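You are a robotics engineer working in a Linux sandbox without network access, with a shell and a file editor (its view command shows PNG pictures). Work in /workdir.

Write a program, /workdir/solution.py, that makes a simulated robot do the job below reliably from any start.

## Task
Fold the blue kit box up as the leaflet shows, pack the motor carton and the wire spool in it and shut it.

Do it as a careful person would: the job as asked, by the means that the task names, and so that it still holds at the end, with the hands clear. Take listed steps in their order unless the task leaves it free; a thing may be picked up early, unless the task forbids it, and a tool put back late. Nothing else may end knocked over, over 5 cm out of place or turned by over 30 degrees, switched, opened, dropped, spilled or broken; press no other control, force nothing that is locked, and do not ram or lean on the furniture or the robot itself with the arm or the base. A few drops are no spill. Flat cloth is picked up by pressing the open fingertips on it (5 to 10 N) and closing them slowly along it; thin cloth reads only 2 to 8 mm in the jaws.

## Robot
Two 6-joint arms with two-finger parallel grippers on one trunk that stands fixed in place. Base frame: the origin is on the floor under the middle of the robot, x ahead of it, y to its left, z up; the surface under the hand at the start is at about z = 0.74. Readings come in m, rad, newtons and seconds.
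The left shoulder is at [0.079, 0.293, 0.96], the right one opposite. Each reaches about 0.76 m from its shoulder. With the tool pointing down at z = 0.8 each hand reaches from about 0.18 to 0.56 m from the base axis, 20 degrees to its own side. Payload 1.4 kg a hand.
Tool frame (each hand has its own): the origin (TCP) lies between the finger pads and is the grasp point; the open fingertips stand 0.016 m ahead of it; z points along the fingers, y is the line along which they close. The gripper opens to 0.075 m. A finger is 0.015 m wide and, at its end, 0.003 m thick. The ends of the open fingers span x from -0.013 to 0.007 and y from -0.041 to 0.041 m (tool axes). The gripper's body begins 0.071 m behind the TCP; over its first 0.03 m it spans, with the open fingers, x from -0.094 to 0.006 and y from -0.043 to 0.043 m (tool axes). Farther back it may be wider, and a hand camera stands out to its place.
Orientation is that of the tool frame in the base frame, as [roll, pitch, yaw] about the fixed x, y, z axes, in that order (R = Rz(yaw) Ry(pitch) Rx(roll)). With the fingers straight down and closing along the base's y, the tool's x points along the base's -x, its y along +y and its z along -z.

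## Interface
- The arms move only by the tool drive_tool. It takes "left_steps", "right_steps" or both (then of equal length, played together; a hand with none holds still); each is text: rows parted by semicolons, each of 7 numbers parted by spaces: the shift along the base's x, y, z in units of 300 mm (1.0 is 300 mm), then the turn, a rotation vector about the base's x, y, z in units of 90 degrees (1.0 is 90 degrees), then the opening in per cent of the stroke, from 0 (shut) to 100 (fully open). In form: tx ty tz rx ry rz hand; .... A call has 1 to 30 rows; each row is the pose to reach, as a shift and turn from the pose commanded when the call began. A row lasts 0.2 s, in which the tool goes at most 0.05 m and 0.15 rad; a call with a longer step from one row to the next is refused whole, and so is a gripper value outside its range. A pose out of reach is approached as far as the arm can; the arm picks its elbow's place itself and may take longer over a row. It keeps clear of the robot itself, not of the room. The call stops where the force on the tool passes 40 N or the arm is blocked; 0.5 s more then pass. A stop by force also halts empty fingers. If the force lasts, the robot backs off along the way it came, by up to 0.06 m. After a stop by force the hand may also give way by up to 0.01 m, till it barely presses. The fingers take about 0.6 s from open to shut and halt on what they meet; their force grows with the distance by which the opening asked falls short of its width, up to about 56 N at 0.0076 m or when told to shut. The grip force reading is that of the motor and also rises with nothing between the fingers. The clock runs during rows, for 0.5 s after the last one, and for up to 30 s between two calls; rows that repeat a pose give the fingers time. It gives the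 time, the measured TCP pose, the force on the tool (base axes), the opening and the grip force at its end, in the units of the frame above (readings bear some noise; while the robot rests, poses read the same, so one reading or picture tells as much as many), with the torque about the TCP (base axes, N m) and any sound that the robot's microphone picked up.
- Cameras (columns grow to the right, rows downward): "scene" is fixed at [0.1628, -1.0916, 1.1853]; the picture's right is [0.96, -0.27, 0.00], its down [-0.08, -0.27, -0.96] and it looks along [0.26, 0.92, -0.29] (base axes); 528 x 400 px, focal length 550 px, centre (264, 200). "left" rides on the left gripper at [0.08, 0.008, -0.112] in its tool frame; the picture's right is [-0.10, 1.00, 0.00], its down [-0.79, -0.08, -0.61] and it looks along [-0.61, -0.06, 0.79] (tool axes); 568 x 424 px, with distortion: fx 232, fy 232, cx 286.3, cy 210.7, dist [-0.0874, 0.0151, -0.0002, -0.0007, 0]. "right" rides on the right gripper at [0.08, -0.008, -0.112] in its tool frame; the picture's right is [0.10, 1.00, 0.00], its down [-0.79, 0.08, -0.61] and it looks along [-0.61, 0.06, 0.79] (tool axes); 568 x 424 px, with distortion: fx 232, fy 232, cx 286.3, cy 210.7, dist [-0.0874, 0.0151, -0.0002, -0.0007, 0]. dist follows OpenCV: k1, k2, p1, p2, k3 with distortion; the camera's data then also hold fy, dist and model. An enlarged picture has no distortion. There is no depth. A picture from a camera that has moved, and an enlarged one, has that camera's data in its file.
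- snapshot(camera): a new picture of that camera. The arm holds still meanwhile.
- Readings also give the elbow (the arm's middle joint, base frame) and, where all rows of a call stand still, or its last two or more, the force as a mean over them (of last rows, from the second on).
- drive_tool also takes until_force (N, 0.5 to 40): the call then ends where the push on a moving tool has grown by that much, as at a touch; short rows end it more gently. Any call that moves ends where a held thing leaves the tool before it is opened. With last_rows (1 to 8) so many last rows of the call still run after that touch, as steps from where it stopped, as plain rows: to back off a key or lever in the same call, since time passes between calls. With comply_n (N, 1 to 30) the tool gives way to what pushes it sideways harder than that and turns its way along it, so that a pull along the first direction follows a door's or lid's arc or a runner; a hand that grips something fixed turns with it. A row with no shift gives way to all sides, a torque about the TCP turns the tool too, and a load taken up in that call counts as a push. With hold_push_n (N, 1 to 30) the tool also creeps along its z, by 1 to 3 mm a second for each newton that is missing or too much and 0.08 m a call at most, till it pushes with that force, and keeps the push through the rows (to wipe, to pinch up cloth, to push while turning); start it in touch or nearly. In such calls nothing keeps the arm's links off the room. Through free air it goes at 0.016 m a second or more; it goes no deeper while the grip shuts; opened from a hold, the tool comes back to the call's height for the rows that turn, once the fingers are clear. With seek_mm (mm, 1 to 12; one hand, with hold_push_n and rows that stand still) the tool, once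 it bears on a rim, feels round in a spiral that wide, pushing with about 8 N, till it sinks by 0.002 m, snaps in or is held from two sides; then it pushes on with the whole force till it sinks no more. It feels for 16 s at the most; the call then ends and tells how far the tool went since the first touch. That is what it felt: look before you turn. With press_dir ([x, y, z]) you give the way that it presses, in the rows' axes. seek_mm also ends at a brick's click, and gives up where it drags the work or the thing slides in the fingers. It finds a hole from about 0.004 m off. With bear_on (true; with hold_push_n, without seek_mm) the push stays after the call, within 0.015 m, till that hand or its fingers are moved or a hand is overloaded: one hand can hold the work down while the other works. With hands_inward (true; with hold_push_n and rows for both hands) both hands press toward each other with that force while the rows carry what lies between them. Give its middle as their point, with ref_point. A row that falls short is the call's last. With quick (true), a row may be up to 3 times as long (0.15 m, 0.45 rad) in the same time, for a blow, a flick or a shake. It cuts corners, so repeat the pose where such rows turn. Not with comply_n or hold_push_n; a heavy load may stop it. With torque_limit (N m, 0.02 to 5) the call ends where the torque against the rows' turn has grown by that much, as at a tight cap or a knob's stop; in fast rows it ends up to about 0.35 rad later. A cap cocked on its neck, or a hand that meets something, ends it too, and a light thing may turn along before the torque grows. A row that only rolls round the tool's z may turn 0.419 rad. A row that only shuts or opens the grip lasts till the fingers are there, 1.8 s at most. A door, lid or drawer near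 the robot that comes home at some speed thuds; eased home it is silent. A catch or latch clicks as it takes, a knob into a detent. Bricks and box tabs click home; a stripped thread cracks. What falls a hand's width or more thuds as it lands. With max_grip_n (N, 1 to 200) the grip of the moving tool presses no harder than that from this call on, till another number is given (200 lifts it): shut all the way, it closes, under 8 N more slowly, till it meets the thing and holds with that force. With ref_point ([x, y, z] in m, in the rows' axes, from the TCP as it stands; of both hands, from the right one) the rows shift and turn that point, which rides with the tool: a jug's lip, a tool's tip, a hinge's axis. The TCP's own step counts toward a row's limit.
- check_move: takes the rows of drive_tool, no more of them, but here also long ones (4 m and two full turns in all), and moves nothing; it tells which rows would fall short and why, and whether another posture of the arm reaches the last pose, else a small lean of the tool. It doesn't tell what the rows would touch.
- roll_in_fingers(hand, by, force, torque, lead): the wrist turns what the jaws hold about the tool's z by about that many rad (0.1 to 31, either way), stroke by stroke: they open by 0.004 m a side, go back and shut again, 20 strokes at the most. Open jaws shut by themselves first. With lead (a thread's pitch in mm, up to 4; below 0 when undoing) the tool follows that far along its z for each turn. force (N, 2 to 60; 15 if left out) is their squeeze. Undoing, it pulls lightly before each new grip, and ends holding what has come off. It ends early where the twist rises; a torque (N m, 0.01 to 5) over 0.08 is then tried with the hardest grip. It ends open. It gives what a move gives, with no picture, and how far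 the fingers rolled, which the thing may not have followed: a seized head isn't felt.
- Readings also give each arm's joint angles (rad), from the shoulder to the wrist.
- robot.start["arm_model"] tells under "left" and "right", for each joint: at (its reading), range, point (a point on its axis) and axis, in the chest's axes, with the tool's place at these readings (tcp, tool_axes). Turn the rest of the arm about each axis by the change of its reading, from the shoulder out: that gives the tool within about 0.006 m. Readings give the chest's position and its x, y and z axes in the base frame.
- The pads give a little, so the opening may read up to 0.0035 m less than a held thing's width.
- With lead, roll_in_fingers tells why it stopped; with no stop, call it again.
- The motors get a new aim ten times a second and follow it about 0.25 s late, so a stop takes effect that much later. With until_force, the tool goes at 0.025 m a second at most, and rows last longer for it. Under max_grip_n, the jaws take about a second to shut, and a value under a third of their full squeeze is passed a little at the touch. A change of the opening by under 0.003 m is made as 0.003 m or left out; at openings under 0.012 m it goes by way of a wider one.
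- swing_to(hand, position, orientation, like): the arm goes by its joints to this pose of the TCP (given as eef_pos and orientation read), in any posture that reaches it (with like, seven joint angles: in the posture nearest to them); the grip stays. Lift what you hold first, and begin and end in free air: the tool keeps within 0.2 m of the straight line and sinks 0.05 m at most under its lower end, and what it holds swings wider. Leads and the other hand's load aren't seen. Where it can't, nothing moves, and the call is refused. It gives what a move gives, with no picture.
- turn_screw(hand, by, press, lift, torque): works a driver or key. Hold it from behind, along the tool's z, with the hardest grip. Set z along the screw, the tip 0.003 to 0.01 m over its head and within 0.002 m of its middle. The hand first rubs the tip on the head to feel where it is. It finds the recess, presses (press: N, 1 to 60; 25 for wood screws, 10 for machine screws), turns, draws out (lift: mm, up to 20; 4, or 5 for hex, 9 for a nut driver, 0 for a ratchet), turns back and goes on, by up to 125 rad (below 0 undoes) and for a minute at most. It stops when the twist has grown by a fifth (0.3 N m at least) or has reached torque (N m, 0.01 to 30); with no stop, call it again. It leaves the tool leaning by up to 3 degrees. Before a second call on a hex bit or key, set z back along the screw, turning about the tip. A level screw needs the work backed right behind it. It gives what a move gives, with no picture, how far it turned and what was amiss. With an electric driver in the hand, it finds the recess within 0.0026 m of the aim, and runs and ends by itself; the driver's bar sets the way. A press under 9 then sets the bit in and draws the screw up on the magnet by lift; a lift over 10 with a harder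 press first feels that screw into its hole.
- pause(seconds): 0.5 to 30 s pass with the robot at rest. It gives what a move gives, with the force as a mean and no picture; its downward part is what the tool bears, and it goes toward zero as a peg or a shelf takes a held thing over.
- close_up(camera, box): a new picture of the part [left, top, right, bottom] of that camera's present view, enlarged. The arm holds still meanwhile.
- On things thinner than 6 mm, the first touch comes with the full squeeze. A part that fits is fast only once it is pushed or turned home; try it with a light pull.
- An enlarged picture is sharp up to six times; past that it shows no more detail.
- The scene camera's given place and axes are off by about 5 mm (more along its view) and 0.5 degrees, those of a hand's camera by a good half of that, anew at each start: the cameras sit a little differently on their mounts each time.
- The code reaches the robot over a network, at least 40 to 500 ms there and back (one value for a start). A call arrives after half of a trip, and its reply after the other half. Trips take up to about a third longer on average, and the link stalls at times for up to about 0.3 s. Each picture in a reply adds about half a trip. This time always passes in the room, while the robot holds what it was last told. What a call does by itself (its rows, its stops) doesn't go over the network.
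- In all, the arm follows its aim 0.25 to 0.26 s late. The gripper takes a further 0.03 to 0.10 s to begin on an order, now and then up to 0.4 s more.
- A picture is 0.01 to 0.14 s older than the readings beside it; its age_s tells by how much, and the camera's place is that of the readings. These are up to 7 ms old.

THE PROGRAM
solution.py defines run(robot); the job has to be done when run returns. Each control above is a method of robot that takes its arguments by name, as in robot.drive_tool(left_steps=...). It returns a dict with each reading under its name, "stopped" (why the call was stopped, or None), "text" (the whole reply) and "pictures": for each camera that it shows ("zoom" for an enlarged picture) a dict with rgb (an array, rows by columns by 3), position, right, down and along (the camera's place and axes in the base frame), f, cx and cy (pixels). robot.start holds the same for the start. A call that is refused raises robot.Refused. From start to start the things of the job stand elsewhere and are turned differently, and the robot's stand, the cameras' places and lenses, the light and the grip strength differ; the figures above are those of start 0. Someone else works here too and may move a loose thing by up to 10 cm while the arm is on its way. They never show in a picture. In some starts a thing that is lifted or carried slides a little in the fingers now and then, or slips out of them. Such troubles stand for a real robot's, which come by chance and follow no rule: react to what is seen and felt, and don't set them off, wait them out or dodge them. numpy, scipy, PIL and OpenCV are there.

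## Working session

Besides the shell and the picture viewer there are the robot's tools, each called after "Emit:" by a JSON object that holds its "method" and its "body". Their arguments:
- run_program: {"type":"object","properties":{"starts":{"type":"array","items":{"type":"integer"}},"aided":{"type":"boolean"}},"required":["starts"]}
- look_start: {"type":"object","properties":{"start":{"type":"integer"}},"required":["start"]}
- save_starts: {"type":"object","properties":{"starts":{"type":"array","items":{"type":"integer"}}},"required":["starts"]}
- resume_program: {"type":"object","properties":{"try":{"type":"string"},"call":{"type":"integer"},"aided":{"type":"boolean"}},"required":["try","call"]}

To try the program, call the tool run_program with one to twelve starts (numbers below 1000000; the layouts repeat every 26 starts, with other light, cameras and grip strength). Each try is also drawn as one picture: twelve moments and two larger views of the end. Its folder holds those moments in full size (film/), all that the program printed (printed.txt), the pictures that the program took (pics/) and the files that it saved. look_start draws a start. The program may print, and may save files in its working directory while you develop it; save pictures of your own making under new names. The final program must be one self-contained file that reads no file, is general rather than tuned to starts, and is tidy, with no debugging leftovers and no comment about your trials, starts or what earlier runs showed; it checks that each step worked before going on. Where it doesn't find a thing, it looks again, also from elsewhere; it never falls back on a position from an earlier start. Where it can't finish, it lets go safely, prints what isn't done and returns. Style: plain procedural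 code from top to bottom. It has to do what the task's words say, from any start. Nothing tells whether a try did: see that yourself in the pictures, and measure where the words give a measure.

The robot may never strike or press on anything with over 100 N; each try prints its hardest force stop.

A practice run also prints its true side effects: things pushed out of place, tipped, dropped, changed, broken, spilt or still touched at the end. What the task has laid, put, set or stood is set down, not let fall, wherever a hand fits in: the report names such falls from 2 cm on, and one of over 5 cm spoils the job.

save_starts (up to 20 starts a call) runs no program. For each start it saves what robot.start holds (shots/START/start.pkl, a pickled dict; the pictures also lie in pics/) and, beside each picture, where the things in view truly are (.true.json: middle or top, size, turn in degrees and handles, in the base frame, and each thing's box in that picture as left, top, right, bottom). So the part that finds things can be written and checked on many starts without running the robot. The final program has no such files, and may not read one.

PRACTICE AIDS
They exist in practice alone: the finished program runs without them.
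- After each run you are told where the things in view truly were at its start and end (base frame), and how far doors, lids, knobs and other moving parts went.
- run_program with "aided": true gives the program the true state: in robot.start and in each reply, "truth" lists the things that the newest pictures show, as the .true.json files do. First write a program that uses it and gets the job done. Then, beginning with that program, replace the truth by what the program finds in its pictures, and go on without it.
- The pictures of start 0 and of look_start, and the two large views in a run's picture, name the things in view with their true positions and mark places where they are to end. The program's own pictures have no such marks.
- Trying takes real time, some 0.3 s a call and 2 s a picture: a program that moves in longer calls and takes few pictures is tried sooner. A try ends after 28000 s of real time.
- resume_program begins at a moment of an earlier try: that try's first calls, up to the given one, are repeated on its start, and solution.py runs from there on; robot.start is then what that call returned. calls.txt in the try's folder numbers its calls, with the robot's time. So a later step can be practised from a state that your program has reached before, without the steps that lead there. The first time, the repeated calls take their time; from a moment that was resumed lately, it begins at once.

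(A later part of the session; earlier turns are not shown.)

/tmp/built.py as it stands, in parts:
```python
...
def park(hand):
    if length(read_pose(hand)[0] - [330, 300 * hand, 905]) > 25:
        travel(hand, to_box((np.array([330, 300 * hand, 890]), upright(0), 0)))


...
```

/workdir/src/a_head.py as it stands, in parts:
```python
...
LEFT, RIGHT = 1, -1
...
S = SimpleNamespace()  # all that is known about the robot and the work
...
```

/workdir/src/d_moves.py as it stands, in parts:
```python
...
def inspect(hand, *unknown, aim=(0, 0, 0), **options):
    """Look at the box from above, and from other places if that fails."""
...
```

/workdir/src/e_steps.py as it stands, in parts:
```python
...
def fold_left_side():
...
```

```bash
cd /workdir; cat src/d_moves.py
```

```text
# ---------------------------------------------------------------- handling

SHOULDERS = {LEFT: np.array([60, 300]), RIGHT: np.array([60, -300])}
WALL_GRIP = np.array([-73.4, 10, 15]), upright(-90), 0


def outward(hand, point):
    """The heading and the distance of a point, in base axes, from this hand's shoulder."""
    x, y = point[:2] - SHOULDERS[hand]
    return np.degrees(np.arctan2(y, x)), np.hypot(x, y)


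def over_table(hand, point, height, wedge=None, gap=0, lean=0):
    """A pose over a point in base axes, leaning as far as the reach demands; `wedge` may be turned half round."""
    heading, distance = outward(hand, np.array(point))
    wedge = heading if wedge is None else heading + wrap(2 * (wedge - heading)) / 2
    axes = upright(wedge, max(lean, (distance - 410) * 0.17), heading)
    return to_box((np.array([*point[:2], TABLE + height]), axes, gap))


def viewpoint(aim, wedge, lean, towards, distance=280):
    """The pose from which the camera sees a point just clear of the fingers; all is given in base axes."""
    axes = upright(wedge, lean, towards)
    return to_box((aim + axes @ ([-80, 0, 128] - distance * np.array([-0.45, 0, 0.89])), axes, 0))


def inspect(hand, *unknown, aim=(0, 0, 0), **options):
    """Look at the box from above, and from other places if that fails."""
    rotation, origin = box_frame()
    for wedge, lean, distance in ((0, 20, 280), (-45, 25, 300), (30, 20, 340)):
        travel(hand, viewpoint(origin + rotation @ aim + 50 * hand * V, wedge * hand, lean, -60 * hand, distance))
        if look(hand, *unknown, **options):
            return
    raise Unfinished("the box is not to be seen")


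def hold_down(hand, point, depth, axes=None):
    """Keep the box in place with one hand, and find it with the other; False if it has been moved meanwhile."""
    press(hand, point, box_frame()[0].T @ upright(0, 22, -72 * hand) if axes is None else axes, depth)
    inspect(-hand)
    return length(fingertip(hand)[0] - point) < 18


def withdraw(hand):
    rise(hand)
    park(hand)


def holds_card(hand):
    return 1 < jaw_gap(hand) < 6


def scoop(hand, name, along, toward, width):
    """Slide the lower finger under a panel whose edge stands a little off the table, and pinch it."""
    def pinch(radius, gap):
        return on_panel(name, 32, along, radius, toward, 22, gap, others={"front": 0, "top": 0})

    def low(radius, height):
        away = PANELS[name].away
        return shifted(pinch(0, 45), 23.7 * (Z * cos(32) - away * sin(32)) + radius * away + (height - 1.5) * Z)

    travel(hand, low(width + 35, 60))
    move(hand, low(width + 22, 20))
    move(hand, low(width + 16, 0), step=10)
    move(hand, low(width + 16, 5.5))
    settle(hand, low(17, 5), 3, (1, 1, 0), step=6)
    relax(hand)
    normal = Z * cos(32) - PANELS[name].away * sin(32)
    move(hand, *(shifted(pinch(14, gap), gap / 2 * normal) for gap in (34, 22, 10, 0)), dwell=0.6)
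    return holds_card(hand)


def grasp(hand, pose, gap=40, distance=70):
    """Come along the fingers with open jaws, and shut them at a pose."""
    pose = shifted(pose, gap=gap)
    travel(hand, backed(pose, distance))
    settle(hand, pose, 3)
    set_jaws(hand, 0, max_grip_n=200)


def let_go(hand, gap=24, distance=70):
    """Take the load off the fingers, open them and back away."""
    relax(hand)
    pose = shifted(fingertip(hand), gap=S.arm[hand].command[2])
    move(hand, pose)
    set_jaws(hand, gap, 0.4, max_grip_n=200)
    move(hand, backed(shifted(pose, gap=gap), distance))


def steps(first, last, step=7.5):
    return np.linspace(first, last, int(abs(last - first) / step) + 2)[1:]


def overfold(hand, name, pose_at, first, last, rest, sink=0):
    """Swing a pinched panel too far, wait until its crease has set, and let it go where it should rest."""
    move(hand, *(shifted(pose_at(angle), -sink * Z) for angle in steps(first, last)), dwell=4)
    move(hand, *(pose_at(angle) for angle in steps(last, rest)))
    let_go(hand)
    S.angles[name] = rest


def carried(pose, place, share=1):
    """A pose that is fixed to the box, when that has gone a share of the way to a place in base axes."""
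    return to_box(to_base(pose, S.state[-3:] + share * (np.array(place) - S.state[-3:])))


def pitched(pose, angle):
    """A pose that is fixed to the box, when that is tipped forward over its front edge."""
    return shifted(swung(pose, turn(V, -angle), -77 * U), -angle / 6 * Z)


def is_at(place, distance=15, angle=5):
    return length(S.state[-3:-1] - place[:2]) < distance and abs(S.state[-1] - place[2]) < angle


def take_box(place):
    """Grip the front wall with the right hand, slide the box to a place and hold it down there."""
    inspect(RIGHT)
    grasp(RIGHT, WALL_GRIP, distance=85)
    if not 6 < jaw_gap(RIGHT) < 13:
        return False
    relax(RIGHT)
    move(RIGHT, shifted(WALL_GRIP, 3 * Z))
    settle(RIGHT, shifted(carried(WALL_GRIP, place), 3 * Z), 4, (1, 1, 0), step=20)
    S.state[-3:] = place
    move(RIGHT, shifted(WALL_GRIP, -14 * Z))
    return 6 < jaw_gap(RIGHT) < 13


def locate(name):
    """Find an item, first where it was seen last and then all over its side of the table."""
    hand = ITEMS[name].hand
    spots = [(x, y * hand) for x, y in ((430, 260), (430, 130), (430, 390), (530, 230), (330, 260), (480, 0))]
    for spot in [S.items[name][:2]] + spots if name in S.items else spots:
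        travel(hand, backed(over_table(hand, spot, 0, gap=STROKE), 150))
        place = find_item(hand, name, spot, 170)
        if place is not None:
            S.items[name] = place
            return
    raise Unfinished(f"the {name} is not to be seen")


def holds_item(name):
    return abs(jaw_gap(ITEMS[name].hand) - ITEMS[name].width) < 7


def pick(name):
    """Take an item from the table, after a last look from right above it."""
    hand = ITEMS[name].hand
    locate(name)
    for _ in range(4):
        expected = S.items[name]
        wedge = expected[2] if name == "carton" else None
        travel(hand, backed(over_table(hand, expected, 5, wedge, STROKE), 125))
        place = find_item(hand, name, expected, 120)
        if place is None:
            locate(name)
            continue
        S.items[name] = place
        if length(place[:2] - expected[:2]) < 15:
            pose = over_table(hand, place, 5, place[2] if name == "carton" else None, STROKE)
            settle(hand, backed(pose, 40), 3)
            move(hand, pose, step=15)
            if fingertip(hand)[0][2] < 15:
                set_jaws(hand, 0, 1, max_grip_n=20)
                if holds_item(name):
                    return True
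            let_go(hand, STROKE)
    return False


def put(name, *way):
    """Carry the held item along a way and set it down at the last pose; False if it slipped out."""
    hand = ITEMS[name].hand
    relax(hand)
    for pose in [shifted(fingertip(hand), 14 * Z, 0), *way[:-1]]:
        settle(hand, pose, 4, step=22)
        if not holds_item(name):
            break
    else:
        move(hand, way[-1], step=10)
    held = holds_item(name)
    S.items[name] = to_base(fingertip(hand))[0]
    let_go(hand, min(STROKE, ITEMS[name].width + 20), 90)
    return held
```

```bash
cd /workdir; cat src/e_steps.py; cat dev/b.sh dev/harness.py
```

```text
# ---------------------------------------------------------------- the steps

# Places of the box, as x, y and heading, at which the arms can reach what each step needs.
LENGTHWISE = 380, 0, 0
CROSSWISE = 385, -20, 88
LID_TO_LEFT_ARM = 430, -55, 103
LID_AWAY = 420, -60, 55


def find_blank():
    for hand in HAND:
        park(hand)
    found = 0
    for hand in HAND:
        for x, y, wedge in ((440, 50, 0), (440, -30, -50), (480, 120, 20), (400, -100, 0)):
            travel(hand, viewpoint(np.array([x, y * hand, TABLE]), wedge * hand, 20, -45 * hand, 340))
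            if look(hand, moved=3 if found else 60, tipped=0, distance=190, angle=70):
                found += 1
                if found % 2 == 0:
                    break
        park(hand)
    return found >= 3


def set_aside(name):
    """Move an item out of the way of the blank, close over the table."""
    hand, spot = ITEMS[name].hand, ITEMS[name].aside
    locate(name)
    if length(S.items[name][:2] - spot) > 45 and pick(name):
        put(name, over_table(hand, spot, 19), over_table(hand, spot, 3))
        locate(name)
    park(hand)
    return length(S.items[name][:2] - spot) <= 45


def lay_straight():
    """Drag the blank into place with a fingertip on each of its sides."""
    inspect(RIGHT, tipped=0)
    if not is_at(LENGTHWISE):
        park(RIGHT)
        start, way = S.state[-3:].copy(), LENGTHWISE - S.state[-3:]
        spots = {hand: (np.array([-55, 108 * hand, 0]), np.eye(3), 0) for hand in HAND}
        axes = {hand: over_table(hand, to_base(spots[hand])[0], 0, lean=10)[1] for hand in HAND}

        def fingers(share, height):
            place = start + way * [min(1, 1.5 * share), min(1, 1.5 * share), share]
            return {hand: [(carried(spots[hand], place)[0] + height * Z, axes[hand], 0)] for hand in HAND}

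        for hand, poses in fingers(0, 60).items():
            travel(hand, poses[0])
        move_together(fingers(0, 12))
        move_together(fingers(0, -4), step=8)
        count = int(max(length(way[:2]) / 15, abs(way[2]) / 7)) + 1
        for share in np.minimum(1, np.arange(1, count + 5) / count):
            move_together(fingers(share, -4), step=10)
            errors = [correct(hand, fingers(share, -4)[hand][0], (1, 1, 0), 0.7, 30) for hand in HAND]
            if share == 1 and max(errors) < 4:
                break
        for hand in HAND:
            relax(hand)
        move_together({hand: [shifted(fingertip(hand), height * Z, 0) for height in (2, 70)] for hand in HAND})
        S.state[-3:] = LENGTHWISE
        park(LEFT)
        inspect(RIGHT, tipped=0, moved=20)
    return is_at(LENGTHWISE)


def calibrate():
    """Look at the blank in many postures, which tells how each arm departs from its readings."""
    views = ((0, 15, -45), (55, 25, -20), (10, 45, -90), (-60, 45, -130), (-140, 30, -45), (-100, 20, -90),
             (-90, 40, 10), (-20, 35, 40))
    found = {}
    for hand in (RIGHT, LEFT):
        found[hand] = 0
        for wedge, lean, towards in views:
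            travel(hand, viewpoint(box_frame()[1] + 20 * U, wedge * hand, lean, towards * hand))
            found[hand] += look(hand, moved=0.1, tipped=0)
        park(hand)
    return min(found.values()) >= 5


def lever_blank():
    """With the left side held down, catch the right edge on a finger pad and flick it up, so that it stays raised."""
    def finger(v, z):
        axes = upright(0, 10, 90)
        return np.array([-20, v, z]) + 38.7 * axes[:, 1], axes, STROKE

    travel(RIGHT, finger(-155, 45))
    move(RIGHT, finger(-145, -6), step=8)
    move(RIGHT, finger(-110, -4), step=4)
    arc = [finger(86.5 - 216.5 * cos(a) + 20 * cos(a / 2), 4 + 216.5 * sin(a) - 20 * sin(a / 2))
           for a in (10, 21, 33, 42)]
    move(RIGHT, *arc, *arc[-1:] * 5, *arc[-2::-1], finger(-150, 45), step=145, quick=True)
    move(RIGHT, finger(-150, 90))
    inspect(RIGHT, tipped=4)


def side_pose(side, angle):
    return on_panel(HAND[side] + " side", angle, -20, 16, U, 25)


def take_side(side):
    name = HAND[side] + " side"
    if S.angles[name] < 40:
        return 32 * scoop(side, name, -20, U, 43)
    grasp(side, side_pose(side, S.angles[name]))
    return S.angles[name] * holds_card(side)


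def fold_right_side():
    """Fold the right side up; lifting the blank by it first also starts the left side's crease."""
    inspect(LEFT, "left side", "right side")
    if not hold_down(LEFT, (-10, 112, CARD), 29):
        return False
    if S.angles["right side"] < 10:
        lever_blank()
    if not take_side(RIGHT):
        return False

    def lifted(tilt, angle):
        return shifted(side_pose(RIGHT, angle), 173 * np.array([0, 1 - cos(tilt), sin(tilt)]))

    move(RIGHT, *(lifted(*pair) for pair in ((10, 40), (20, 50), (30, 60), (36, 70))), dwell=2)
    withdraw(LEFT)
    move(RIGHT, *(lifted(*pair) for pair in ((24, 70), (12, 75), (0, 80))))
    overfold(RIGHT, "right side", lambda angle: side_pose(RIGHT, angle), 80, 140, 80, 7)
    S.angles["left side"] = 16
    inspect(RIGHT, "right side", "left side")
    return S.angles["right side"] > 70 and S.angles["left side"] > 8


def fold_left_side():
    inspect(RIGHT, "left side")
    if not hold_down(RIGHT, (10, -40, CARD), 21):
        return False
    angle = take_side(LEFT)
    if not angle:
        return False
    withdraw(RIGHT)
    overfold(LEFT, "left side", lambda angle: side_pose(LEFT, angle), angle, 140, 80, 7)
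    inspect(LEFT, "left side")
    return S.angles["left side"] > 70


def square_side(side):
    """Fold a side still farther with the other hand, which reaches it from across the base."""
    name, hand = HAND[side] + " side", -side
    park(side)
    inspect(hand, name)

    def pose_at(angle):
        return on_panel(name, angle, -10, 24, U, np.interp(angle, [80, 140], [18, 4]))

    grasp(hand, pose_at(S.angles[name]))
    if not holds_card(hand):
        return False
    overfold(hand, name, pose_at, S.angles[name], 152, 86, 4)
    inspect(hand, name)
    return S.angles[name] > 76


def roll_flap(hand, name, along, radius, toward, first, last, flip=False, slant=90):
    """Pinch an ear or a wing with the fingers along its crease, and fold it by rolling the wrist."""
    def pose_at(angle):
        return on_panel(name, angle, along, radius, toward, slant, flip=flip)

    first = max(first, S.angles[name])
    grasp(hand, (pose_at((first + 2 * S.angles[name]) / 3)[0], pose_at(first)[1], 0), distance=75)
    if not holds_card(hand):
        return False
    overfold(hand, name, pose_at, first, last, 0.58 * last)
    return True


def fold_front_ear(side):
    name = HAND[side] + " front ear"
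    inspect(-side, name)
    if not hold_down(-side, (30, -40 * side, CARD), 21):
        return False
    if not roll_flap(side, name, 106 * side, 35, -side * V, 24, 160, slant=86):
        return False
    inspect(side, name)
    withdraw(-side)
    return S.angles[name] > 84


def turn_crosswise():
    """Turn the box by its right side; tipping it forward meanwhile starts the front wall's crease."""
    park(LEFT)
    inspect(RIGHT, "front")

    def pose_at(angle):
        return on_panel("right side", angle, -10, 16, U, 12)

    angle = S.angles["right side"]
    grasp(RIGHT, pose_at(angle))
    if not holds_card(RIGHT):
        return False
    relax(RIGHT)
    way = ((10, 0), (18, 0.1), (20, 0.3), (20, 0.5), (20, 0.7), (22, 0.85), (27, 1))
    poses = [carried(pitched(pose_at(angle + share * (95 - angle)), pitch), CROSSWISE, share) for pitch, share in way]
    move(RIGHT, *poses)
    correct(RIGHT, poses[-1], (1, 1, 0))
    S.state[-3:] = CROSSWISE
    move(RIGHT, pitched(pose_at(95), 27), dwell=2)
    move(RIGHT, *(pitched(pose_at(95), pitch) for pitch in (15, 7, 0)))
    let_go(RIGHT, 40)
    S.angles["front"] = 10
    inspect(RIGHT, "front", moved=20)
    return is_at(CROSSWISE, 25, 7) and S.angles["front"] > 6


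def crease_front_wall():
    """Raise the front wall by the inner wall's edge, then fold the inner wall over."""
    def pose_at(front, inner, gap=0):
        return on_panel("inner", inner / 2, 10, 14, -V, 25, gap, others={"front": front, "top": inner / 2})

    inspect(LEFT, "front", "inner")
    if not hold_down(LEFT, (55, 0, CARD), 33):
        return False
    if S.angles["front"] + S.angles["inner"] < 40:
        scoop(RIGHT, "inner", 10, -V, 44.5)
    else:
        grasp(RIGHT, pose_at(S.angles["front"], S.angles["top"] + S.angles["inner"]))
    if not holds_card(RIGHT):
        return False
    relax(RIGHT)
    move(RIGHT, *(shifted(pose_at(angle, 10), angle / 8 * U) for angle in (30, 50, 70, 90, 98)), dwell=3)
    move(RIGHT, pose_at(80, 10), pose_at(58, 10))
    withdraw(LEFT)
    move(RIGHT, *(shifted(pose_at(front, inner), -inner / 12 * Z)
                  for front, inner in ((40, 45), (20, 85), (5, 120), (0, 148))), dwell=3)
    move(RIGHT, *(shifted(pose_at(front, inner), -4 * Z) for front, inner in ((20, 110), (35, 85), (45, 80))))
    let_go(RIGHT)
    S.angles.update(front=51, top=5, inner=62)
    inspect(RIGHT, "front", "inner")
    return S.angles["front"] > 38 and S.angles["top"] + S.angles["inner"] > 50


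def lock_front_wall():
    """Curl the wall over the ears between the open jaws, then press its top down until the tabs click home."""
    def straddle(u, z, lean, gap):
        axes = upright(-90, lean, 0)
        return np.array([u, -35, z]) - gap / 2 * axes[:, 1], axes, gap

    inspect(LEFT, "front", "inner")
    if not hold_down(LEFT, (55, 0, CARD), 33):
        return False
    travel(RIGHT, straddle(-130, 120, 46, 54))
    move(RIGHT, straddle(-112, 72, 46, 54))
    for row in ((-88, 68, 46, 54), (-60, 62, 46, 54), (-41, 52, 46, 54), (-41, 46, 42, 50), (-42.5, 40.5, 37, 45),
                (-44, 35, 32, 40), (-47.5, 29.5, 27, 35), (-51, 25, 22, 30), (-55, 21, 17, 25), (-61.5, 16, 7, 17),
                (-67, 14, 0, 11)):
        settle(RIGHT, straddle(*row), 3.5, limit=45, step=20)
    set_jaws(RIGHT, 0, 1)
    relax(RIGHT)
    move(RIGHT, shifted(fingertip(RIGHT), -8 * Z, 0), dwell=1, max_grip_n=3)
    rise(LEFT)
    S.angles.update({"front": 90, "top": 70, "inner": 110, "left side": 88, "right side": 88,
                     "left front ear": 90, "right front ear": 90})
    if not S.clicks:
        point, axes = np.array([-73, 62, 47]), upright(180, 30, -90)
        travel(LEFT, (point + 75 * Z, axes, 0))
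        look(LEFT, tipped=1)
        press(LEFT, point, axes, 45)
        for grip, depth in ((1, 45), (1, 58), (1, 70)):
            correct(LEFT, (point, axes, 0), (1, 1, 0))
            if not S.clicks:
                move(LEFT, (point - depth * Z, axes, 0), step=8)
                set_jaws(RIGHT, 0, 2.4, max_grip_n=grip)
        rise(LEFT)
    park(LEFT)
    let_go(RIGHT, 40, 85)
    S.angles.update(top=82, inner=98)
    inspect(RIGHT)
    return S.clicks > 0


def fold_back_ear(side):
    name = HAND[side] + " back ear"
    park(LEFT)
    inspect(RIGHT, name)
    if not hold_down(RIGHT, (-62, 10, 44), 28, upright(-90, 50, 0)):
        return False
    if not roll_flap(LEFT, name, 106.5 * side, 36 if side == LEFT else 41, -side * V, 20 * (side == LEFT), 162,
                     flip=side == RIGHT):
        return False
    inspect(LEFT, name)
    rise(RIGHT, 100)
    return S.angles[name] > 84


def behind_lid(angle, radius):
    """The left fingertip on the outside of the lid, where that and the back wall stand in one plane."""
    point = np.array([76.5 + radius * cos(angle) + 7 * sin(angle), 10, 1.5 + radius * sin(angle) - 7 * cos(angle)])
    return point, upright(-90, 90 - min(angle + 27, 60), 180), 0


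def reach_under_lid():
    pose = behind_lid(9, 172)
    travel(LEFT, shifted(pose, (95, 0, 130)))
    move(LEFT, shifted(pose, (80, 0, 12)), shifted(pose, (50, 0, 3)), pose)


def raise_back_wall():
    """Tip the box forward, so that a finger gets under the lid, and push lid and back wall upright."""
    park(LEFT)
    if not take_box(LID_TO_LEFT_ARM):
        return False
    inspect(LEFT, "back", aim=(80, 0, 40))
    move(RIGHT, pitched(WALL_GRIP, 16))
    reach_under_lid()
    move(RIGHT, shifted(WALL_GRIP, -14 * Z))
    arc = ((25, 180), (45, 190), (70, 190), (85, 170), (92, 140), (98, 120), (106, 110))
    move(LEFT, *(behind_lid(*pair) for pair in arc), step=20, dwell=4)
    move(LEFT, *(behind_lid(*pair) for pair in ((90, 150), (70, 200), (60, 260))))
    S.angles.update(back=42, lid=7)
    inspect(LEFT, "back", aim=(100, 0, 90))
    return S.angles["back"] > 28


def fold_wing(side):
    name = HAND[side] + " wing"
    if not roll_flap(LEFT, name, 228, 24, -U, 15 * (side == LEFT), 150):
        return False
    inspect(LEFT, name, aim=(100, 0, 90))
    return S.angles[name] > 76


def fold_lid_flap():
    """Bring the lid down by its flap, fold that over against the table, and raise the lid again."""
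    def pose_at(back, flap, lid=0):
        return on_panel("flap", flap, 25, 16, -V, 15, others={"back": back, "lid": lid})

    back, flap = S.angles["back"], S.angles["flap"]
    grasp(LEFT, pose_at(back, flap, S.angles["lid"]))
    if not holds_card(LEFT):
        return False
    relax(LEFT)
    move(LEFT, *(pose_at(back * (1 - share), flap + share * (80 - flap)) for share in (0.25, 0.5, 0.75, 1)))
    move(LEFT, *(shifted(pose_at(0, angle), -5 * Z) for angle in steps(80, 139)), dwell=4)
    move(LEFT, pose_at(0, 110), pose_at(5, 85), pose_at(20, 80), pose_at(48, 76), dwell=3)
    move(LEFT, pose_at(26, 80))
    let_go(LEFT)
    S.angles.update(back=20, lid=6, flap=77)
    inspect(LEFT, "back", "flap", aim=(100, 0, 60))
    return S.angles["flap"] > 62


def move_box(place):
    park(LEFT)
    if S.arm[RIGHT].command[2] == 0 and 6 < jaw_gap(RIGHT) < 13:
        let_go(RIGHT, 40, 85)
    take_box(place)
    let_go(RIGHT, 40, 85)
    inspect(RIGHT)
    return is_at(place, 20, 6)


def pack(name):
    """Carry an item close over the table, lift it just over the wall and set it down in the box."""
    hand = ITEMS[name].hand
    inspect(hand)
    park(-hand)
    if not pick(name):
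        return False
    spot, outside = ((10, 35, 0), (0, 150, 0)) if hand == LEFT else ((-5, -38, 0), (-135, -38, 0))
    rotation, origin = box_frame()
    spot, outside, wedge = origin + rotation @ spot, origin + rotation @ outside, S.state[-1] - 90
    put(name, *(over_table(hand, point, height, wedge)
                for point, height in ((outside, 19), (outside, 62), (spot, 62), (spot, 5))))
    travel(hand, backed(over_table(hand, spot, 0, gap=STROKE), 150))
    place = find_item(hand, name, spot, 40, CARD)
    park(hand)
    return place is not None


def on_lid(angle):
    """The left fingertip on the middle of the lid, where the back wall is upright."""
    point = np.array([76.5 - 80 * sin(angle) + 6 * cos(angle), 10, 45 + 80 * cos(angle) + 6 * sin(angle)])
    return point, upright(-90, 90 - min(50 + 0.6 * angle, 75), 180), 0


def on_flap(lid, flap):
    """The right fingertip on the outside of the lid's flap."""
    rotation, shift = fold({**S.angles, "back": 90, "lid": lid, "flap": flap})["flap"]
    return rotation @ [283, 10, -4] + shift, upright(-90, 45, 0), 0


def lid_angle():
    """How far the lid is down, going by the height of the left fingertip on it."""
    return np.degrees(np.arccos(np.clip((fingertip(LEFT)[0][2] - 50.5) / 80, -1, 1)))


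def shut_lid():
    """Push the lid over with the left hand, while the right one stops the box and then tucks the flap in."""
    inspect(RIGHT, "back")
    stop = np.array([-85, 10, 6]), upright(-90, 25, 0), 0
    travel(RIGHT, shifted(stop, (-15, 0, 80)))
    move(RIGHT, shifted(stop, (-8, 0, 8)))
    settle(RIGHT, stop)
    reach_under_lid()
    move(LEFT, *(behind_lid(*pair) for pair in ((30, 172), (50, 172), (70, 170), (85, 150), (92, 130))), step=20)
    move(LEFT, *(shifted(on_lid(angle), -angle / 6 * U) for angle in (10, 25, 40, 55, 65)), step=15)
    move(RIGHT, shifted(stop, (-20, 0, 14)), (np.array([-115, 10, 70]), upright(-90, 45, 0), 0))
    settle(LEFT, on_lid(68), 2.5, (0.3, 0, 1), 30)
    S.angles.update({"back": 90, "lid": lid_angle(), "left wing": 86, "right wing": 86})
    look(RIGHT, tipped=1)
    for flap in (70, 88, 100, 108):
        settle(RIGHT, on_flap(lid_angle(), flap), 3, limit=30, step=10)
    for _ in range(8):
        angle = min(lid_angle() + 4, 82)
        poses = {LEFT: [on_lid(angle)], RIGHT: [on_flap(angle, 105)]}
        move_together(poses, step=6)
        correct(LEFT, poses[LEFT][0], (0, 0, 1), limit=45)
        correct(RIGHT, poses[RIGHT][0], gain=0.6, limit=30)
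        if lid_angle() > 78:
            break
    relax(RIGHT)
    away = fingertip(RIGHT)
    move(RIGHT, shifted(away, (-15, 0, 14), 0), shifted(away, (-55, 0, 60), 0), step=10)
    for angle in (84, 87, 90, 92, 92, 92):
        if lid_angle() < 91:
            S.arm[LEFT].bias[2] *= 0.8
            move(LEFT, on_lid(angle), step=5)
            correct(LEFT, on_lid(angle), (0, 0, 1), 0.6, 45)
    wait(LEFT, 3)
    withdraw(LEFT)
    S.angles.update(lid=90, flap=88)
    inspect(RIGHT, "lid")
    park(RIGHT)
    return S.angles["lid"] > 85


STEPS = [
    ("find the blank", find_blank),
    ("move the carton out of the way", lambda: set_aside("carton")),
    ("move the spool out of the way", lambda: set_aside("spool")),
    ("lay the blank straight", lay_straight),
    ("calibrate the hands", calibrate),
    ("fold the right side up", fold_right_side),
    ("fold the left side up", fold_left_side),
    ("square the right side", lambda: square_side(RIGHT)),
    ("square the left side", lambda: square_side(LEFT)),
    ("fold the left front ear in", lambda: fold_front_ear(LEFT)),
    ("fold the right front ear in", lambda: fold_front_ear(RIGHT)),
    ("turn the box", turn_crosswise),
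    ("fold the front wall up", crease_front_wall),
    ("roll the front wall over and lock it", lock_front_wall),
    ("fold the left back ear in", lambda: fold_back_ear(LEFT)),
    ("fold the right back ear in", lambda: fold_back_ear(RIGHT)),
    ("fold the back wall up", raise_back_wall),
    ("fold the left wing", lambda: fold_wing(LEFT)),
    ("fold the right wing", lambda: fold_wing(RIGHT)),
    ("fold the lid's flap", fold_lid_flap),
    ("turn the box for packing", lambda: move_box(LID_AWAY)),
    ("pack the carton", lambda: pack("carton")),
    ("pack the spool", lambda: pack("spool")),
    ("turn the box for shutting", lambda: move_box(LID_TO_LEFT_ARM)),
    ("shut the lid", shut_lid),
]


def clear_hands():
    """Let go of whatever is held, and take both hands off the work."""
    for hand in HAND:
        if jaw_gap(hand) > 1 and S.arm[hand].command[2] == 0:
            let_go(hand, min(STROKE, jaw_gap(hand) + 25))
        withdraw(hand)


def attempt(step):
    for _ in range(3):
        if step():
            return True
        clear_hands()
    return False


def run(robot):
    begin(robot)
    for number, (_, step) in enumerate(STEPS):
        try:
            done = attempt(step)
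        except (Unfinished, robot.Refused) as reason:
            print(f"Stopped: {reason}")
            clear_hands()
            done = False
        if not done:
            print("Not done: " + "; ".join(text for text, _ in STEPS[number:]))
            return
    print("The box is folded, packed and shut.")
# usage: b.sh STOP TRIES [run stage] [extra.py]   builds the dev program;  b.sh final builds the final one
cd /workdir
python - "$@" <<'P'
import sys,glob,pickle
src="\n\n".join(open(f).read() for f in sorted(glob.glob('src/[a-y]_*.py')))
a=sys.argv[1:]
if a[0]!='final':
    extra=''
    if a[-1].endswith('.py'): extra=open(a.pop()).read()
    res=(a[2],int(a[3])) if len(a)>2 else None
    src+="\nSTOP=%d; TRIES=%d; RESUME=%r\n"%(int(a[0]),int(a[1]),res)+open('dev/harness.py').read()+"\n"+extra
    if res: print('resume',res[0],'call',pickle.load(open('runs/%s/stage%02d.pkl'%res,'rb'))[2])
else:
    src=src.replace("    S.match = max(matches)\n","")
compile(src,'s','exec'); open('solution.py','w').write(src)
P
# ---- dev harness
import pickle, time, sys, traceback
np.set_printoptions(precision=1, suppress=True, linewidth=220)
_LOG = open('log.txt', 'w'); _T = {}; _N = [0]
_SH = {'left side':'sL','right side':'sR','left front ear':'feL','right front ear':'feR','left back ear':'beL','right back ear':'beR','front':'fr','top':'top','inner':'in','back':'bk','flap':'flap','lid':'lid','left wing':'wL','right wing':'wR'}
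_TN = {'front wall':'front','wall top':'top','inner wall':'inner','back wall':'back','lid flap':'flap','left lid wing':'left wing','right lid wing':'right wing'}
def say(*a): print(*a, file=_LOG, flush=True)
class _Robot:
    def __init__(s, r): s.r = r; s.start = r.start; s.Refused = r.Refused; s.up(r.start)
    def up(s, rep):
        for t in rep.get('truth', []): _T[t['name']] = t
        _T['fresh'] = [t['name'] for t in rep.get('truth', [])]
    def __getattr__(s, k):
        def f(**kw):
            _N[0] += 1; rep = getattr(s.r, k)(**kw); s.up(rep)
            if k == 'drive_tool':
                odd = [l for l in rep['text'].split('\n') if ': [' not in l and not l.startswith(('time','left_','right_','truth'))]
                if odd: say('   !', _N[0], ' | '.join(odd)[:200])
            return rep
        return f
def _true():
    A = {_TN.get(k[13:], k[13:]): t['now'] for k, t in _T.items() if k != 'fresh' and 'now' in t and k in _T['fresh']}
    t = _T.get('blue kit box')
    return (None, A, 0) if t is None else (np.r_[np.array(t['centre'][:2]) * 1e3, wrap(t['yaw'] + 90)], A, t['tilt'])
def _state():
    p, A, tilt = _true()
    if p is None: return ''
    d = p - S.state[-3:] - getattr(S, 'off', 0); d[:2] = (box_frame()[0].T @ np.r_[d[:2], 0])[:2]
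    last = getattr(S, 'lastA', {}); ch = {k: a for k, a in A.items() if abs(a - last.get(k, 0)) >= 1.5}; S.lastA = {**last, **ch}
    return 'box(%.0f,%.0f,%.0f,t%.0f) ' % (*d, tilt) + ' '.join('%s=%.0f' % (_SH[k], a) for k, a in ch.items())
_mt = move_together
def move_together(paths, **o):
    low = {h: min(inverse(h, *motor_pose(h, p, joints(h))[0][:2], joints(h))[1] for p in ps[-1:] + ps[:1]) for h, ps in paths.items()}
    ok = _mt(paths, **o)
    for h, ps in paths.items():
        say(' ', _N[0], HAND[h][0], '%.0f %.0f %.0f' % tuple(ps[-1][0]), '> %.0f %.0f %.0f' % tuple(fingertip(h)[0]), 'b%.0f,%.0f,%.0f' % tuple(box_frame()[0].T @ S.arm[h].bias) if length(S.arm[h].bias) > 0 else '',
            'F%.0f,%.0f,%.0f' % tuple(box_frame()[0].T @ reading(h, 'force')), 'g%.0f' % jaw_gap(h), _state(), '' if ok else 'CUT', 'REACH %.2f' % low[h] if low[h] < 0.04 else '')
    return ok
_tr = travel
def travel(h, pose, **o):
    mg = inverse(h, *motor_pose(h, pose)[0][:2])[1]; ok = _tr(h, pose, **o)
    say(' ', _N[0], HAND[h][0], 'travel %.0f %.0f %.0f' % tuple(pose[0]), '> %.0f %.0f %.0f' % tuple(fingertip(h)[0]), _state(), '' if ok else 'CUT', 'REACH %.2f' % mg if mg < 0.04 else '')
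    return ok
_sj = set_jaws
def set_jaws(h, gap, *a, **o):
    ok = _sj(h, gap, *a, **o); say(' ', _N[0], HAND[h][0], 'jaws %.0f > %.1f' % (gap, jaw_gap(h)), _state()); return ok
_mb = match_box; _F = []
def match_box(*a):
    f = _mb(*a); _F.append('%d/%.2f%s' % (f.count, f.quality, '' if f.trusted else '?')); return f
_lk = look
def look(h, *unknown, **o):
    _F.clear(); n = _N[0] + 1; keep = {k: v for k, v in vars(S).items() if k != 'robot'}
    keep = pickle.dumps((keep, h, unknown, o, n)); t0 = time.process_time()
    ok = _lk(h, *unknown, **o); p, A, tilt = _true(); e = ''
    pickle.dump((keep, p, A), _LOOKS); _LOOKS.flush()
    if p is not None:
        if o.get('moved') == 0.1: S.off = p - S.state[-3:]
        e = 'err %s ' % (S.state[-3:] - p + getattr(S, 'off', 0)) + ' '.join('%s %.0f/%.0f' % (_SH[k], S.angles[k], a) for k, a in A.items() if abs(S.angles[k] - a) > 3 or k in unknown)
    else: e = ' '.join('%s %.0f' % (_SH[k], S.angles[k]) for k in unknown)
    say('LOOK', n, HAND[h][0], *_F, 'ok' if ok else 'FAILED', S.state[-3:], e, 'cpu%.1f' % (time.process_time() - t0))
    return ok
_fi = find_item
def find_item(h, name, *a):
    r = _fi(h, name, *a); t = _T.get('motor carton' if name == 'carton' else 'wire spool')
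    say('ITEM', _N[0], name, r, '%.2f c%.2f' % (S.match[0], S.match[4]), 'true %s z%.0f t%s' % (np.r_[np.array(t['centre'][:2]) * 1e3, t['yaw']] - getattr(S, 'off', 0), t['centre'][2] * 1e3, t['tilt']) if t else '')
    return r
def zoom(point=(0, 0, 30), size=350):
    c = S.scene; d = to_base((np.array(point, float), np.eye(3), 0))[0] / 1e3 - c['position']; z = d @ c['along']
    u = c['cx'] + c['f'] * (d @ c['right']) / z; v = c['cy'] + c['f'] * (d @ c['down']) / z; w = c['f'] * size / 1e3 / z / 2; hh = w * 400 / 528
    S.robot.close_up(camera='scene', box=[int(max(0, u - w)), int(max(0, v - hh)), int(min(528, u + w)), int(min(400, v + hh))])
_LOOKS = open('looks.pkl', 'wb')
def run(robot):
    r = _Robot(robot); first = 0; t0 = time.time()
    if RESUME:
        keep, first, _N[0] = pickle.load(open('/workdir/runs/%s/stage%02d.pkl' % RESUME, 'rb')); vars(S).update(keep); S.robot = r
        S.reply = {**S.reply, **{k: v for k, v in robot.start.items() if k.startswith(('left', 'right'))}}
    else:
        begin(r); S.scene = {k: v for k, v in robot.start['pictures']['scene'].items() if k != 'rgb'}
        S.reply = {k: v for k, v in S.reply.items() if k != 'pictures'}
    summary = []
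    for number, (text, step) in list(enumerate(STEPS))[first:STOP]:
        pickle.dump(({k: v for k, v in vars(S).items() if k != 'robot'}, number, _N[0]), open('stage%02d.pkl' % number, 'wb'))
        say('#### stage', number, text, 'call', _N[0], 'time', S.reply['time'], 'real %.0f' % (time.time() - t0)); tries = [0]
        def counted():
            tries[0] += 1
            if tries[0] > 1: say('#### again', number, 'call', _N[0])
            if tries[0] > TRIES: raise Unfinished('dev limit')
            return step()
        try: done = attempt(counted)
        except Exception as e:
            say(traceback.format_exc()); print('stage', number, repr(e)[:150]); done = False
        if tries[0] > 1: summary.append('%d x%d' % (number, tries[0]))
        if not done: print('FAILED stage', number, text, 'call', _N[0]); break
    else:
        number += 1
        pickle.dump(({k: v for k, v in vars(S).items() if k != 'robot'}, number, _N[0]), open('stage%02d.pkl' % number, 'wb'))
    say('#### end', number, 'call', _N[0], 'time', S.reply['time'], 'real %.0f' % (time.time() - t0))
    print('end', number, 'calls', _N[0], 'retries', summary)
```

```bash
cd /workdir; ls runs | tail -5; sed -n '/#### stage 5/,$p' runs/060_start14/log.txt | cut -c1-200
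```

```text
058_start20
058_start3
058_start7
059_start14
060_start14
#### stage 5 fold the right side up call 106 time 161.5 real 76
  107 l travel -70 81 106 > -68 84 105 box(0,0,0,t0)   
LOOK 108 l 313/0.89 ok [382.1  -3.7  -2.7] err [-0.4 -0.1  0. ] sL -5/-0 sR -0/-0 cpu0.5
  109 l travel -10 112 78 > -11 110 75 box(0,0,-0,t0)   
  110 l -10 112 12 > -9 109 11  F-1,-0,1 g0 box(0,0,-0,t0)   
  111 l -10 112 -4 > -9 111 4 b-1,3,0 F0,0,5 g0 box(0,0,-0,t0)   
  112 l -10 112 -14 > -10 109 3 b-2,5,0 F-3,5,13 g0 box(0,0,-0,t0)   
  113 l -10 112 -26 > -10 110 3 b-2,8,0 F-4,6,18 g0 box(0,0,-0,t0)   
  114 r travel -62 -88 106 > -63 -87 108 box(0,0,-0,t0)   
LOOK 115 r 306/0.87 ok [382.3  -3.3  -2.7] err [-0.2  0.3  0. ]  cpu0.2
  116 r travel -20 -117 52 > -24 -113 55 box(0,-0,-0,t0)   
  117 r -20 -107 1 > -18 -107 6  F-1,-2,4 g75 box(0,-0,-0,t0)   
  118 r -20 -72 3 > -19 -89 4  F-1,-4,-2 g75 box(0,-0,-0,t0)   
  119 r -20 -112 52 > -21 -112 55  F2,1,-1 g75 box(0,-1,-0,t3) sL=3 wL=2  
  120 r -20 -112 97 > -21 -113 98  F-0,0,-1 g75 box(0,-1,-0,t3)   
  121 r travel -62 -88 106 > -61 -88 106 box(0,-1,-0,t3)   
LOOK 122 r 279/0.83 ok [382.4  -3.7  -2.5] err [-0.1  0.9  0.2]  cpu0.2
  123 r travel -20 -152 80 > -18 -153 82 box(0,-1,-0,t3)   
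  124 r -20 -139 40 > -17 -139 43  F1,-1,3 g45 box(0,-1,-0,t3)   
  125 r -20 -133 20 > -21 -133 22  F-2,-3,4 g45 box(0,-1,-0,t3)   
  126 r -20 -133 26 > -20 -132 25  F1,-1,-3 g45 box(0,-1,-0,t3)   
  127 r -20 -91 25 > -20 -94 26  F0,-1,1 g45 box(0,-1,-0,t5) sL=5  
  128 r -20 -98 9 > -19 -92 19  F-0,2,1 g3 box(0,-1,-0,t5) sR=24  
  129 r -20 -59 118 > -24 -54 119  F-1,0,-2 g3 box(-4,15,-2,t39) sL=36 bk=10 wL=3 sR=27  
  130 l -9 107 85 > -9 106 82  F-0,-1,-1 g0 box(-3,16,-1,t35) sL=22 bk=1 sR=32  
  131 l travel -66 301 150 > -65 302 145 box(-3,16,-1,t35)   
  132 r -20 -89 17 > -20 -86 22  F-2,-1,2 g3 box(1,1,-0,t5) sL=17 fr=2 bk=-1 sR=73  
  133 r -20 -74 5 > -18 -73 11  F-0,-1,2 g3 box(-0,8,2,t2) feR=-2 sR=135 beR=-2  
  134 r -20 -89 17 > -24 -89 17  F2,2,-2 g3 box(-5,-2,-0,t3) sR=77  
  135 r -24 -89 17 > -26 -89 17  F-1,-2,-2 g3 box(-6,-2,-0,t3)   
  136 r jaws 24 > 23.6 box(-6,-3,-0,t0) 
  137 r -53 -99 80 > -50 -101 82  F1,2,-2 g24 box(-6,-3,-0,t0)   
  138 r travel -62 -88 106 > -62 -87 107 box(-6,-3,-0,t0)   
LOOK 139 r 208/0.89 ok [376.   -6.7  -2.9] err [-0.5 -0.2 -0.2] sL 17/16 sR 81/77 cpu0.5
#### stage 6 fold the left side up call 139 time 220.1 real 113
  140 r travel -62 -88 106 > -60 -88 106 box(0,0,0,t0)   
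LOOK 141 r 212/0.91 ok [376.1  -6.6  -2.9] err [-0.4 -0.  -0.2] sL 17/16 sR 81/77 cpu0.3
  142 r travel 10 -40 78 > 8 -38 79 box(0,0,0,t0)   
  143 r 10 -40 12 > 10 -38 16  F1,-0,2 g0 box(0,0,0,t0)   
  144 r 10 -40 -2 > 10 -40 3 b0,-2,0 F-2,-0,2 g0 box(0,0,0,t0)   
  145 r 10 -40 -10 > 10 -40 2 b-0,-2,0 F-3,-2,6 g0 box(0,0,0,t0)   
  146 r 10 -40 -18 > 9 -39 1 b-0,-2,0 F-1,-3,10 g0 box(0,1,0,t0)   
  147 l travel -70 81 106 > -67 79 105 box(0,1,0,t0)   
LOOK 148 l 213/0.94 ok [376.1  -6.3  -3. ] err [-0.4 -0.7 -0.2]  cpu0.2
  149 l travel -20 152 80 > -19 150 80 box(0,1,0,t0)   
  150 l -20 139 40 > -19 138 41  F0,1,2 g45 box(0,1,0,t0)   
  151 l -20 133 20 > -20 133 23  F-3,2,7 g45 box(0,1,0,t0)   
  152 l -20 133 26 > -20 132 23  F0,1,-2 g45 box(0,1,0,t0)   
  153 l -20 91 25 > -18 97 23  F-0,3,1 g45 box(0,1,0,t0) sL=20  
  154 l -20 91 25 > -17 92 23 b-2,-5,0 F1,4,-0 g45 box(0,1,0,t0) sL=24  
  155 l -20 98 9 > -18 99 9  F-1,0,2 g2 box(1,2,0,t0) sL=32  
  156 r 10 -38 85 > 10 -40 85  F-2,-1,-1 g0 box(1,1,0,t0)   
  157 r travel -31 -296 150 > -29 -294 151 box(0,1,0,t0) wL=1  
  159 l -20 74 5 > -18 70 12  F1,1,4 g2 box(-1,-6,-1,t0) feL=-6 sL=138 beL=-6  
  160 l -20 89 17 > -21 89 18  F3,-2,2 g2 box(-4,-0,0,t1) feL=-1 sL=80 beL=-1  
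  161 l -21 89 18 > -21 90 18  F-0,0,0 g2 box(-4,-0,0,t1)   
  162 l jaws 24 > 24.1 box(-4,-0,0,t0) 
  163 l -50 100 81 > -49 99 79  F1,-0,-3 g24 box(-4,-0,0,t0)   
  164 l travel -70 81 106 > -71 80 107 box(-4,-0,0,t0)   
LOOK 165 l 231/0.81 ok [372.8  -8.7  -3.4] err [ 0.3 -2.2 -0.7] sL 117/80 sR 80/77 cpu0.4
#### stage 7 square the right side call 165 time 262.8 real 140
  166 l travel -71 81 106 > -69 82 107 box(-0,2,1,t0)   
LOOK 167 l 232/0.82 ok [372.7  -8.9  -3.4] err [ 0.2 -2.3 -0.7] sL 122/80 sR 79/77 cpu0.5
  168 l travel -32 -103 91 > -34 -106 95 box(-0,2,1,t0)   
  169 l -10 -91 25 > -11 -96 29  F-4,6,1 g40 box(-0,2,1,t0)   
  170 l -10 -91 25 > -11 -86 16 b1,4,-4 F1,-1,0 g40 box(-0,2,1,t0)   
  171 l -10 -91 25 > -5 -94 34 b2,-0,5 F4,-4,-0 g40 box(-0,2,1,t0)   
  172 l -10 -91 25 > -12 -86 15 b-3,3,-3 F4,-5,-2 g40 box(-0,2,1,t0)   
  173 l jaws 0 > 2.0 box(-0,4,1,t0) 
  174 l -10 -65 9 > 6 -76 32 b-1,-2,6 F0,-0,2 g2 box(33,-5,-10,t9) fr=0 bk=2 feR=-17 sR=144 beR=-17  
  175 l -10 -88 25 > -10 -89 31 b-1,-2,6 F-3,4,0 g2 box(3,-2,1,t5) sL=79 feR=-4 sR=82 beR=-4  
  176 l -10 -89 31 > -10 -89 31  F-0,2,-1 g2 box(3,-2,1,t5)   
  177 l jaws 24 > 24.0 box(2,-2,-0,t0) bk=-0
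  178 l -30 -93 98 > -32 -94 93  F-2,2,-1 g24 box(2,-2,-0,t0)   
  179 l travel -71 81 106 > -72 78 107 box(2,-2,-0,t0)   
LOOK 180 l 241/0.85 ok [375.3 -11.9  -3.8] err [ 0.8 -1.3 -0. ] feL 2/-1 sL 125/79 sR 83/82 cpu0.6
#### stage 8 square the left side call 180 time 289.4 real 156
  181 l travel -66 308 150 > -64 309 151 box(-1,1,0,t0)   
  182 r travel -60 -89 106 > -59 -89 108 box(-1,1,0,t0)   
LOOK 183 r 183/0.89 ok [374.7 -11.2  -3.6] err [ 0.3 -0.6  0.1] sL 78/79 cpu0.6
  184 r travel -32 105 90 > -32 104 93 box(-0,1,-0,t0)   
  185 r -10 91 25 > -9 94 30  F-0,1,1 g40 box(-0,1,-0,t0)   
  186 r -10 91 25 > -10 90 23 b-1,-2,-5 F3,7,0 g40 box(-0,1,-0,t0)   
  187 r jaws 0 > 2.1 box(1,-2,1,t0) 
  188 r -10 65 9 > 7 74 27 b-1,-2,-5 F1,2,4 g2 box(33,9,12,t6) feL=-26 sL=147 beL=-27 bk=2  
  189 r -10 88 25 > -9 85 23 b-1,-2,-5 F-3,-5,0 g2 box(1,-3,-0,t1) feL=-10 sL=87 beL=-10  
  190 r -9 85 23 > -8 86 24  F2,4,-0 g2 box(1,-3,-0,t1)   
  191 r jaws 24 > 24.1 box(1,-3,-0,t0) bk=-0
  192 r -29 90 90 > -29 87 86  F-0,-0,-1 g24 box(1,-3,-0,t0)   
  193 r travel -61 -89 106 > -59 -88 106 box(1,-3,-0,t0)   
LOOK 194 r 154/0.78 ok [375.2 -13.9  -3.5] err [-0.3  0.6  0.2] feL -1/-10 sL 87/87 beL -1/-10 cpu0.3
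#### end 9 call 194 time 318.1 real 173
```

```bash
cd /workdir; python - <<'P'
import re
p='src/e_steps.py'; s=open(p).read()
s=s.replace('''    S.angles["left side"] = 16
    inspect(RIGHT, "right side", "left side")''','''    S.angles["left side"] = 16
    park(RIGHT)
    inspect(LEFT, "right side", "left side")''')
s=s.replace('''def fold_left_side():
    inspect(RIGHT, "left side")''','''def fold_left_side():
    park(LEFT)
    inspect(RIGHT, "left side")''')
s=s.replace('''angle, 140, 80, 7)
    inspect(LEFT, "left side")''','''angle, 140, 80, 7)
    park(LEFT)
    inspect(RIGHT, "left side")''')
open(p,'w').write(s)
P
sh dev/b.sh 14 1 060_start14 9; cat runs/060_start14/calls.txt | tail -3
```

```text
resume 060_start14 call 194
192 315.7 s drive_tool
193 318.1 s drive_tool
194 318.3 s snapshot
```

Emit:
{"method": "resume_program", "body": {"try": "060_start14", "call": 194, "aided": true}}

```text
start 14: the program ran to its end; ended at 363 s after 24 calls; force stops 0; side effects: kit box right side is still touched; kit box left front ear is still touched; kit box left side is still touched; picture: runs/061_start14/film.png
truly, at the start (base frame, m): blue kit box middle [0.386, -0.01, 0.741], turned -99.0 degrees; motor carton middle [0.458, 0.267, 0.754], turned 42.0 degrees; blue kit box inside top [0.388, -0.01, 0.743], turned -99.0 degrees; wire spool middle [0.478, -0.206, 0.753], turned -111.0 degrees; blue kit box left front ear middle [0.304, 0.112, 0.741], turned to -0.0 degrees (shut 90.0, open 0.0); blue kit box left side middle [0.403, 0.097, 0.741], turned to 0.0 degrees (shut 90.0, open 0.0); blue kit box left back ear middle [0.499, 0.081, 0.741], turned to 0.0 degrees (shut 90.0, open 0.0); blue kit box front wall middle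 [0.289, 0.005, 0.741], turned to -0.0 degrees (shut 90.0, open 0.0); blue kit box wall top middle [0.264, 0.009, 0.741], turned to -0.0 degrees (shut 90.0, open 0.0); blue kit box inner wall middle [0.24, 0.013, 0.741], turned to -0.0 degrees (shut 90.0, open 0.0); blue kit box back wall middle [0.483, -0.026, 0.741], turned to -0.0 degrees (shut 90.0, open 0.0); blue kit box left lid wing middle [0.593, 0.056, 0.741], turned to 0.0 degrees (shut 90.0, open 0.0); blue kit box right front ear middle [0.27, -0.101, 0.741], turned to -0.0 degrees (shut 90.0, open 0.0); blue kit box right side middle [0.369, -0.117, 0.741], turned to 0.0 degrees (shut 90.0, open 0.0); blue kit box lid middle [0.575, -0.04, 0.741], turned to 0.0 degrees (shut 90.0, open 0.0); blue kit box right back ear middle [0.465, -0.132, 0.741], turned to 0.0 degrees (shut 90.0, open 0.0)
truly, at the end (base frame, m): blue kit box middle [0.343, 0.014, 0.814], turned -60.0 degrees; motor carton middle [0.448, 0.401, 0.754], turned 13.0 degrees; blue kit box inside top [0.345, 0.014, 0.815], turned -60.0 degrees; wire spool middle [0.451, -0.372, 0.753], turned -133.0 degrees; blue kit box left front ear middle [0.276, 0.042, 0.902], turned to 166.4 degrees (shut 90.0, open 0.0); blue kit box right side middle [0.388, -0.056, 0.759], turned to 57.4 degrees (shut 90.0, open 0.0); blue kit box left side middle [0.309, 0.075, 0.895], turned to 27.4 degrees (shut 90.0, open 0.0); blue kit box right back ear middle [0.464, 0.003, 0.748], turned to 2.8 degrees (shut 90.0, open 0.0); blue kit box back wall middle [0.423, 0.069, 0.807], turned to 20.6 degrees (shut 90.0, open 0.0); blue kit box right front ear middle [0.309, -0.117, 0.771], turned to -1.8 degrees (shut 90.0, open 0.0); blue kit box left back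 ear middle [0.383, 0.137, 0.88], turned to -10.4 degrees (shut 90.0, open 0.0); blue kit box front wall middle [0.266, -0.046, 0.827], turned to 0.9 degrees (shut 90.0, open 0.0); blue kit box wall top middle [0.246, -0.061, 0.831], turned to -0.0 degrees (shut 90.0, open 0.0); blue kit box right lid wing middle [0.547, 0.037, 0.759], turned to 5.3 degrees (shut 90.0, open 0.0); blue kit box inner wall middle [0.227, -0.076, 0.834], turned to -0.0 degrees (shut 90.0, open 0.0); blue kit box lid middle [0.509, 0.098, 0.825], turned to 7.3 degrees (shut 90.0, open 0.0)
truly, parts that move: blue kit box left front ear turns from 90 (shut) to 0 (open) degrees: -0 at the start, -26.1 to 166.4 on the way, 166.4 at the end; blue kit box left side turns from 90 (shut) to 0 (open) degrees: 0 at the start, -0.1 to 147.4 on the way, 27.4 at the end; blue kit box left back ear turns from 90 (shut) to 0 (open) degrees: 0 at the start, -26.6 to 0.1 on the way, -10.4 at the end; blue kit box front wall turns from 90 (shut) to 0 (open) degrees: -0 at the start, -0.1 to 2.5 on the way, 0.9 at the end; blue kit box wall top turns from 90 (shut) to 0 (open) degrees: -0 at the start, -0 to -0 on the way, -0 at the end; blue kit box inner wall turns from 90 (shut) to 0 (open) degrees: -0 at the start, -0 to -0 on the way, -0 at the end; blue kit box back wall turns from 90 (shut) to 0 (open) degrees: -0 at the start, -1.2 to 20.6 on the way, 20.6 at the end; blue kit box left lid wing turns from 90 (shut) to 0 (open) degrees: 0 at the start, 0 to 3.3 on the way, 1.3 at the end
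stage 9 Unfinished('the box is not to be seen')
FAILED stage 9 fold the left front ear in call 218
end 9 calls 218 retries []
```

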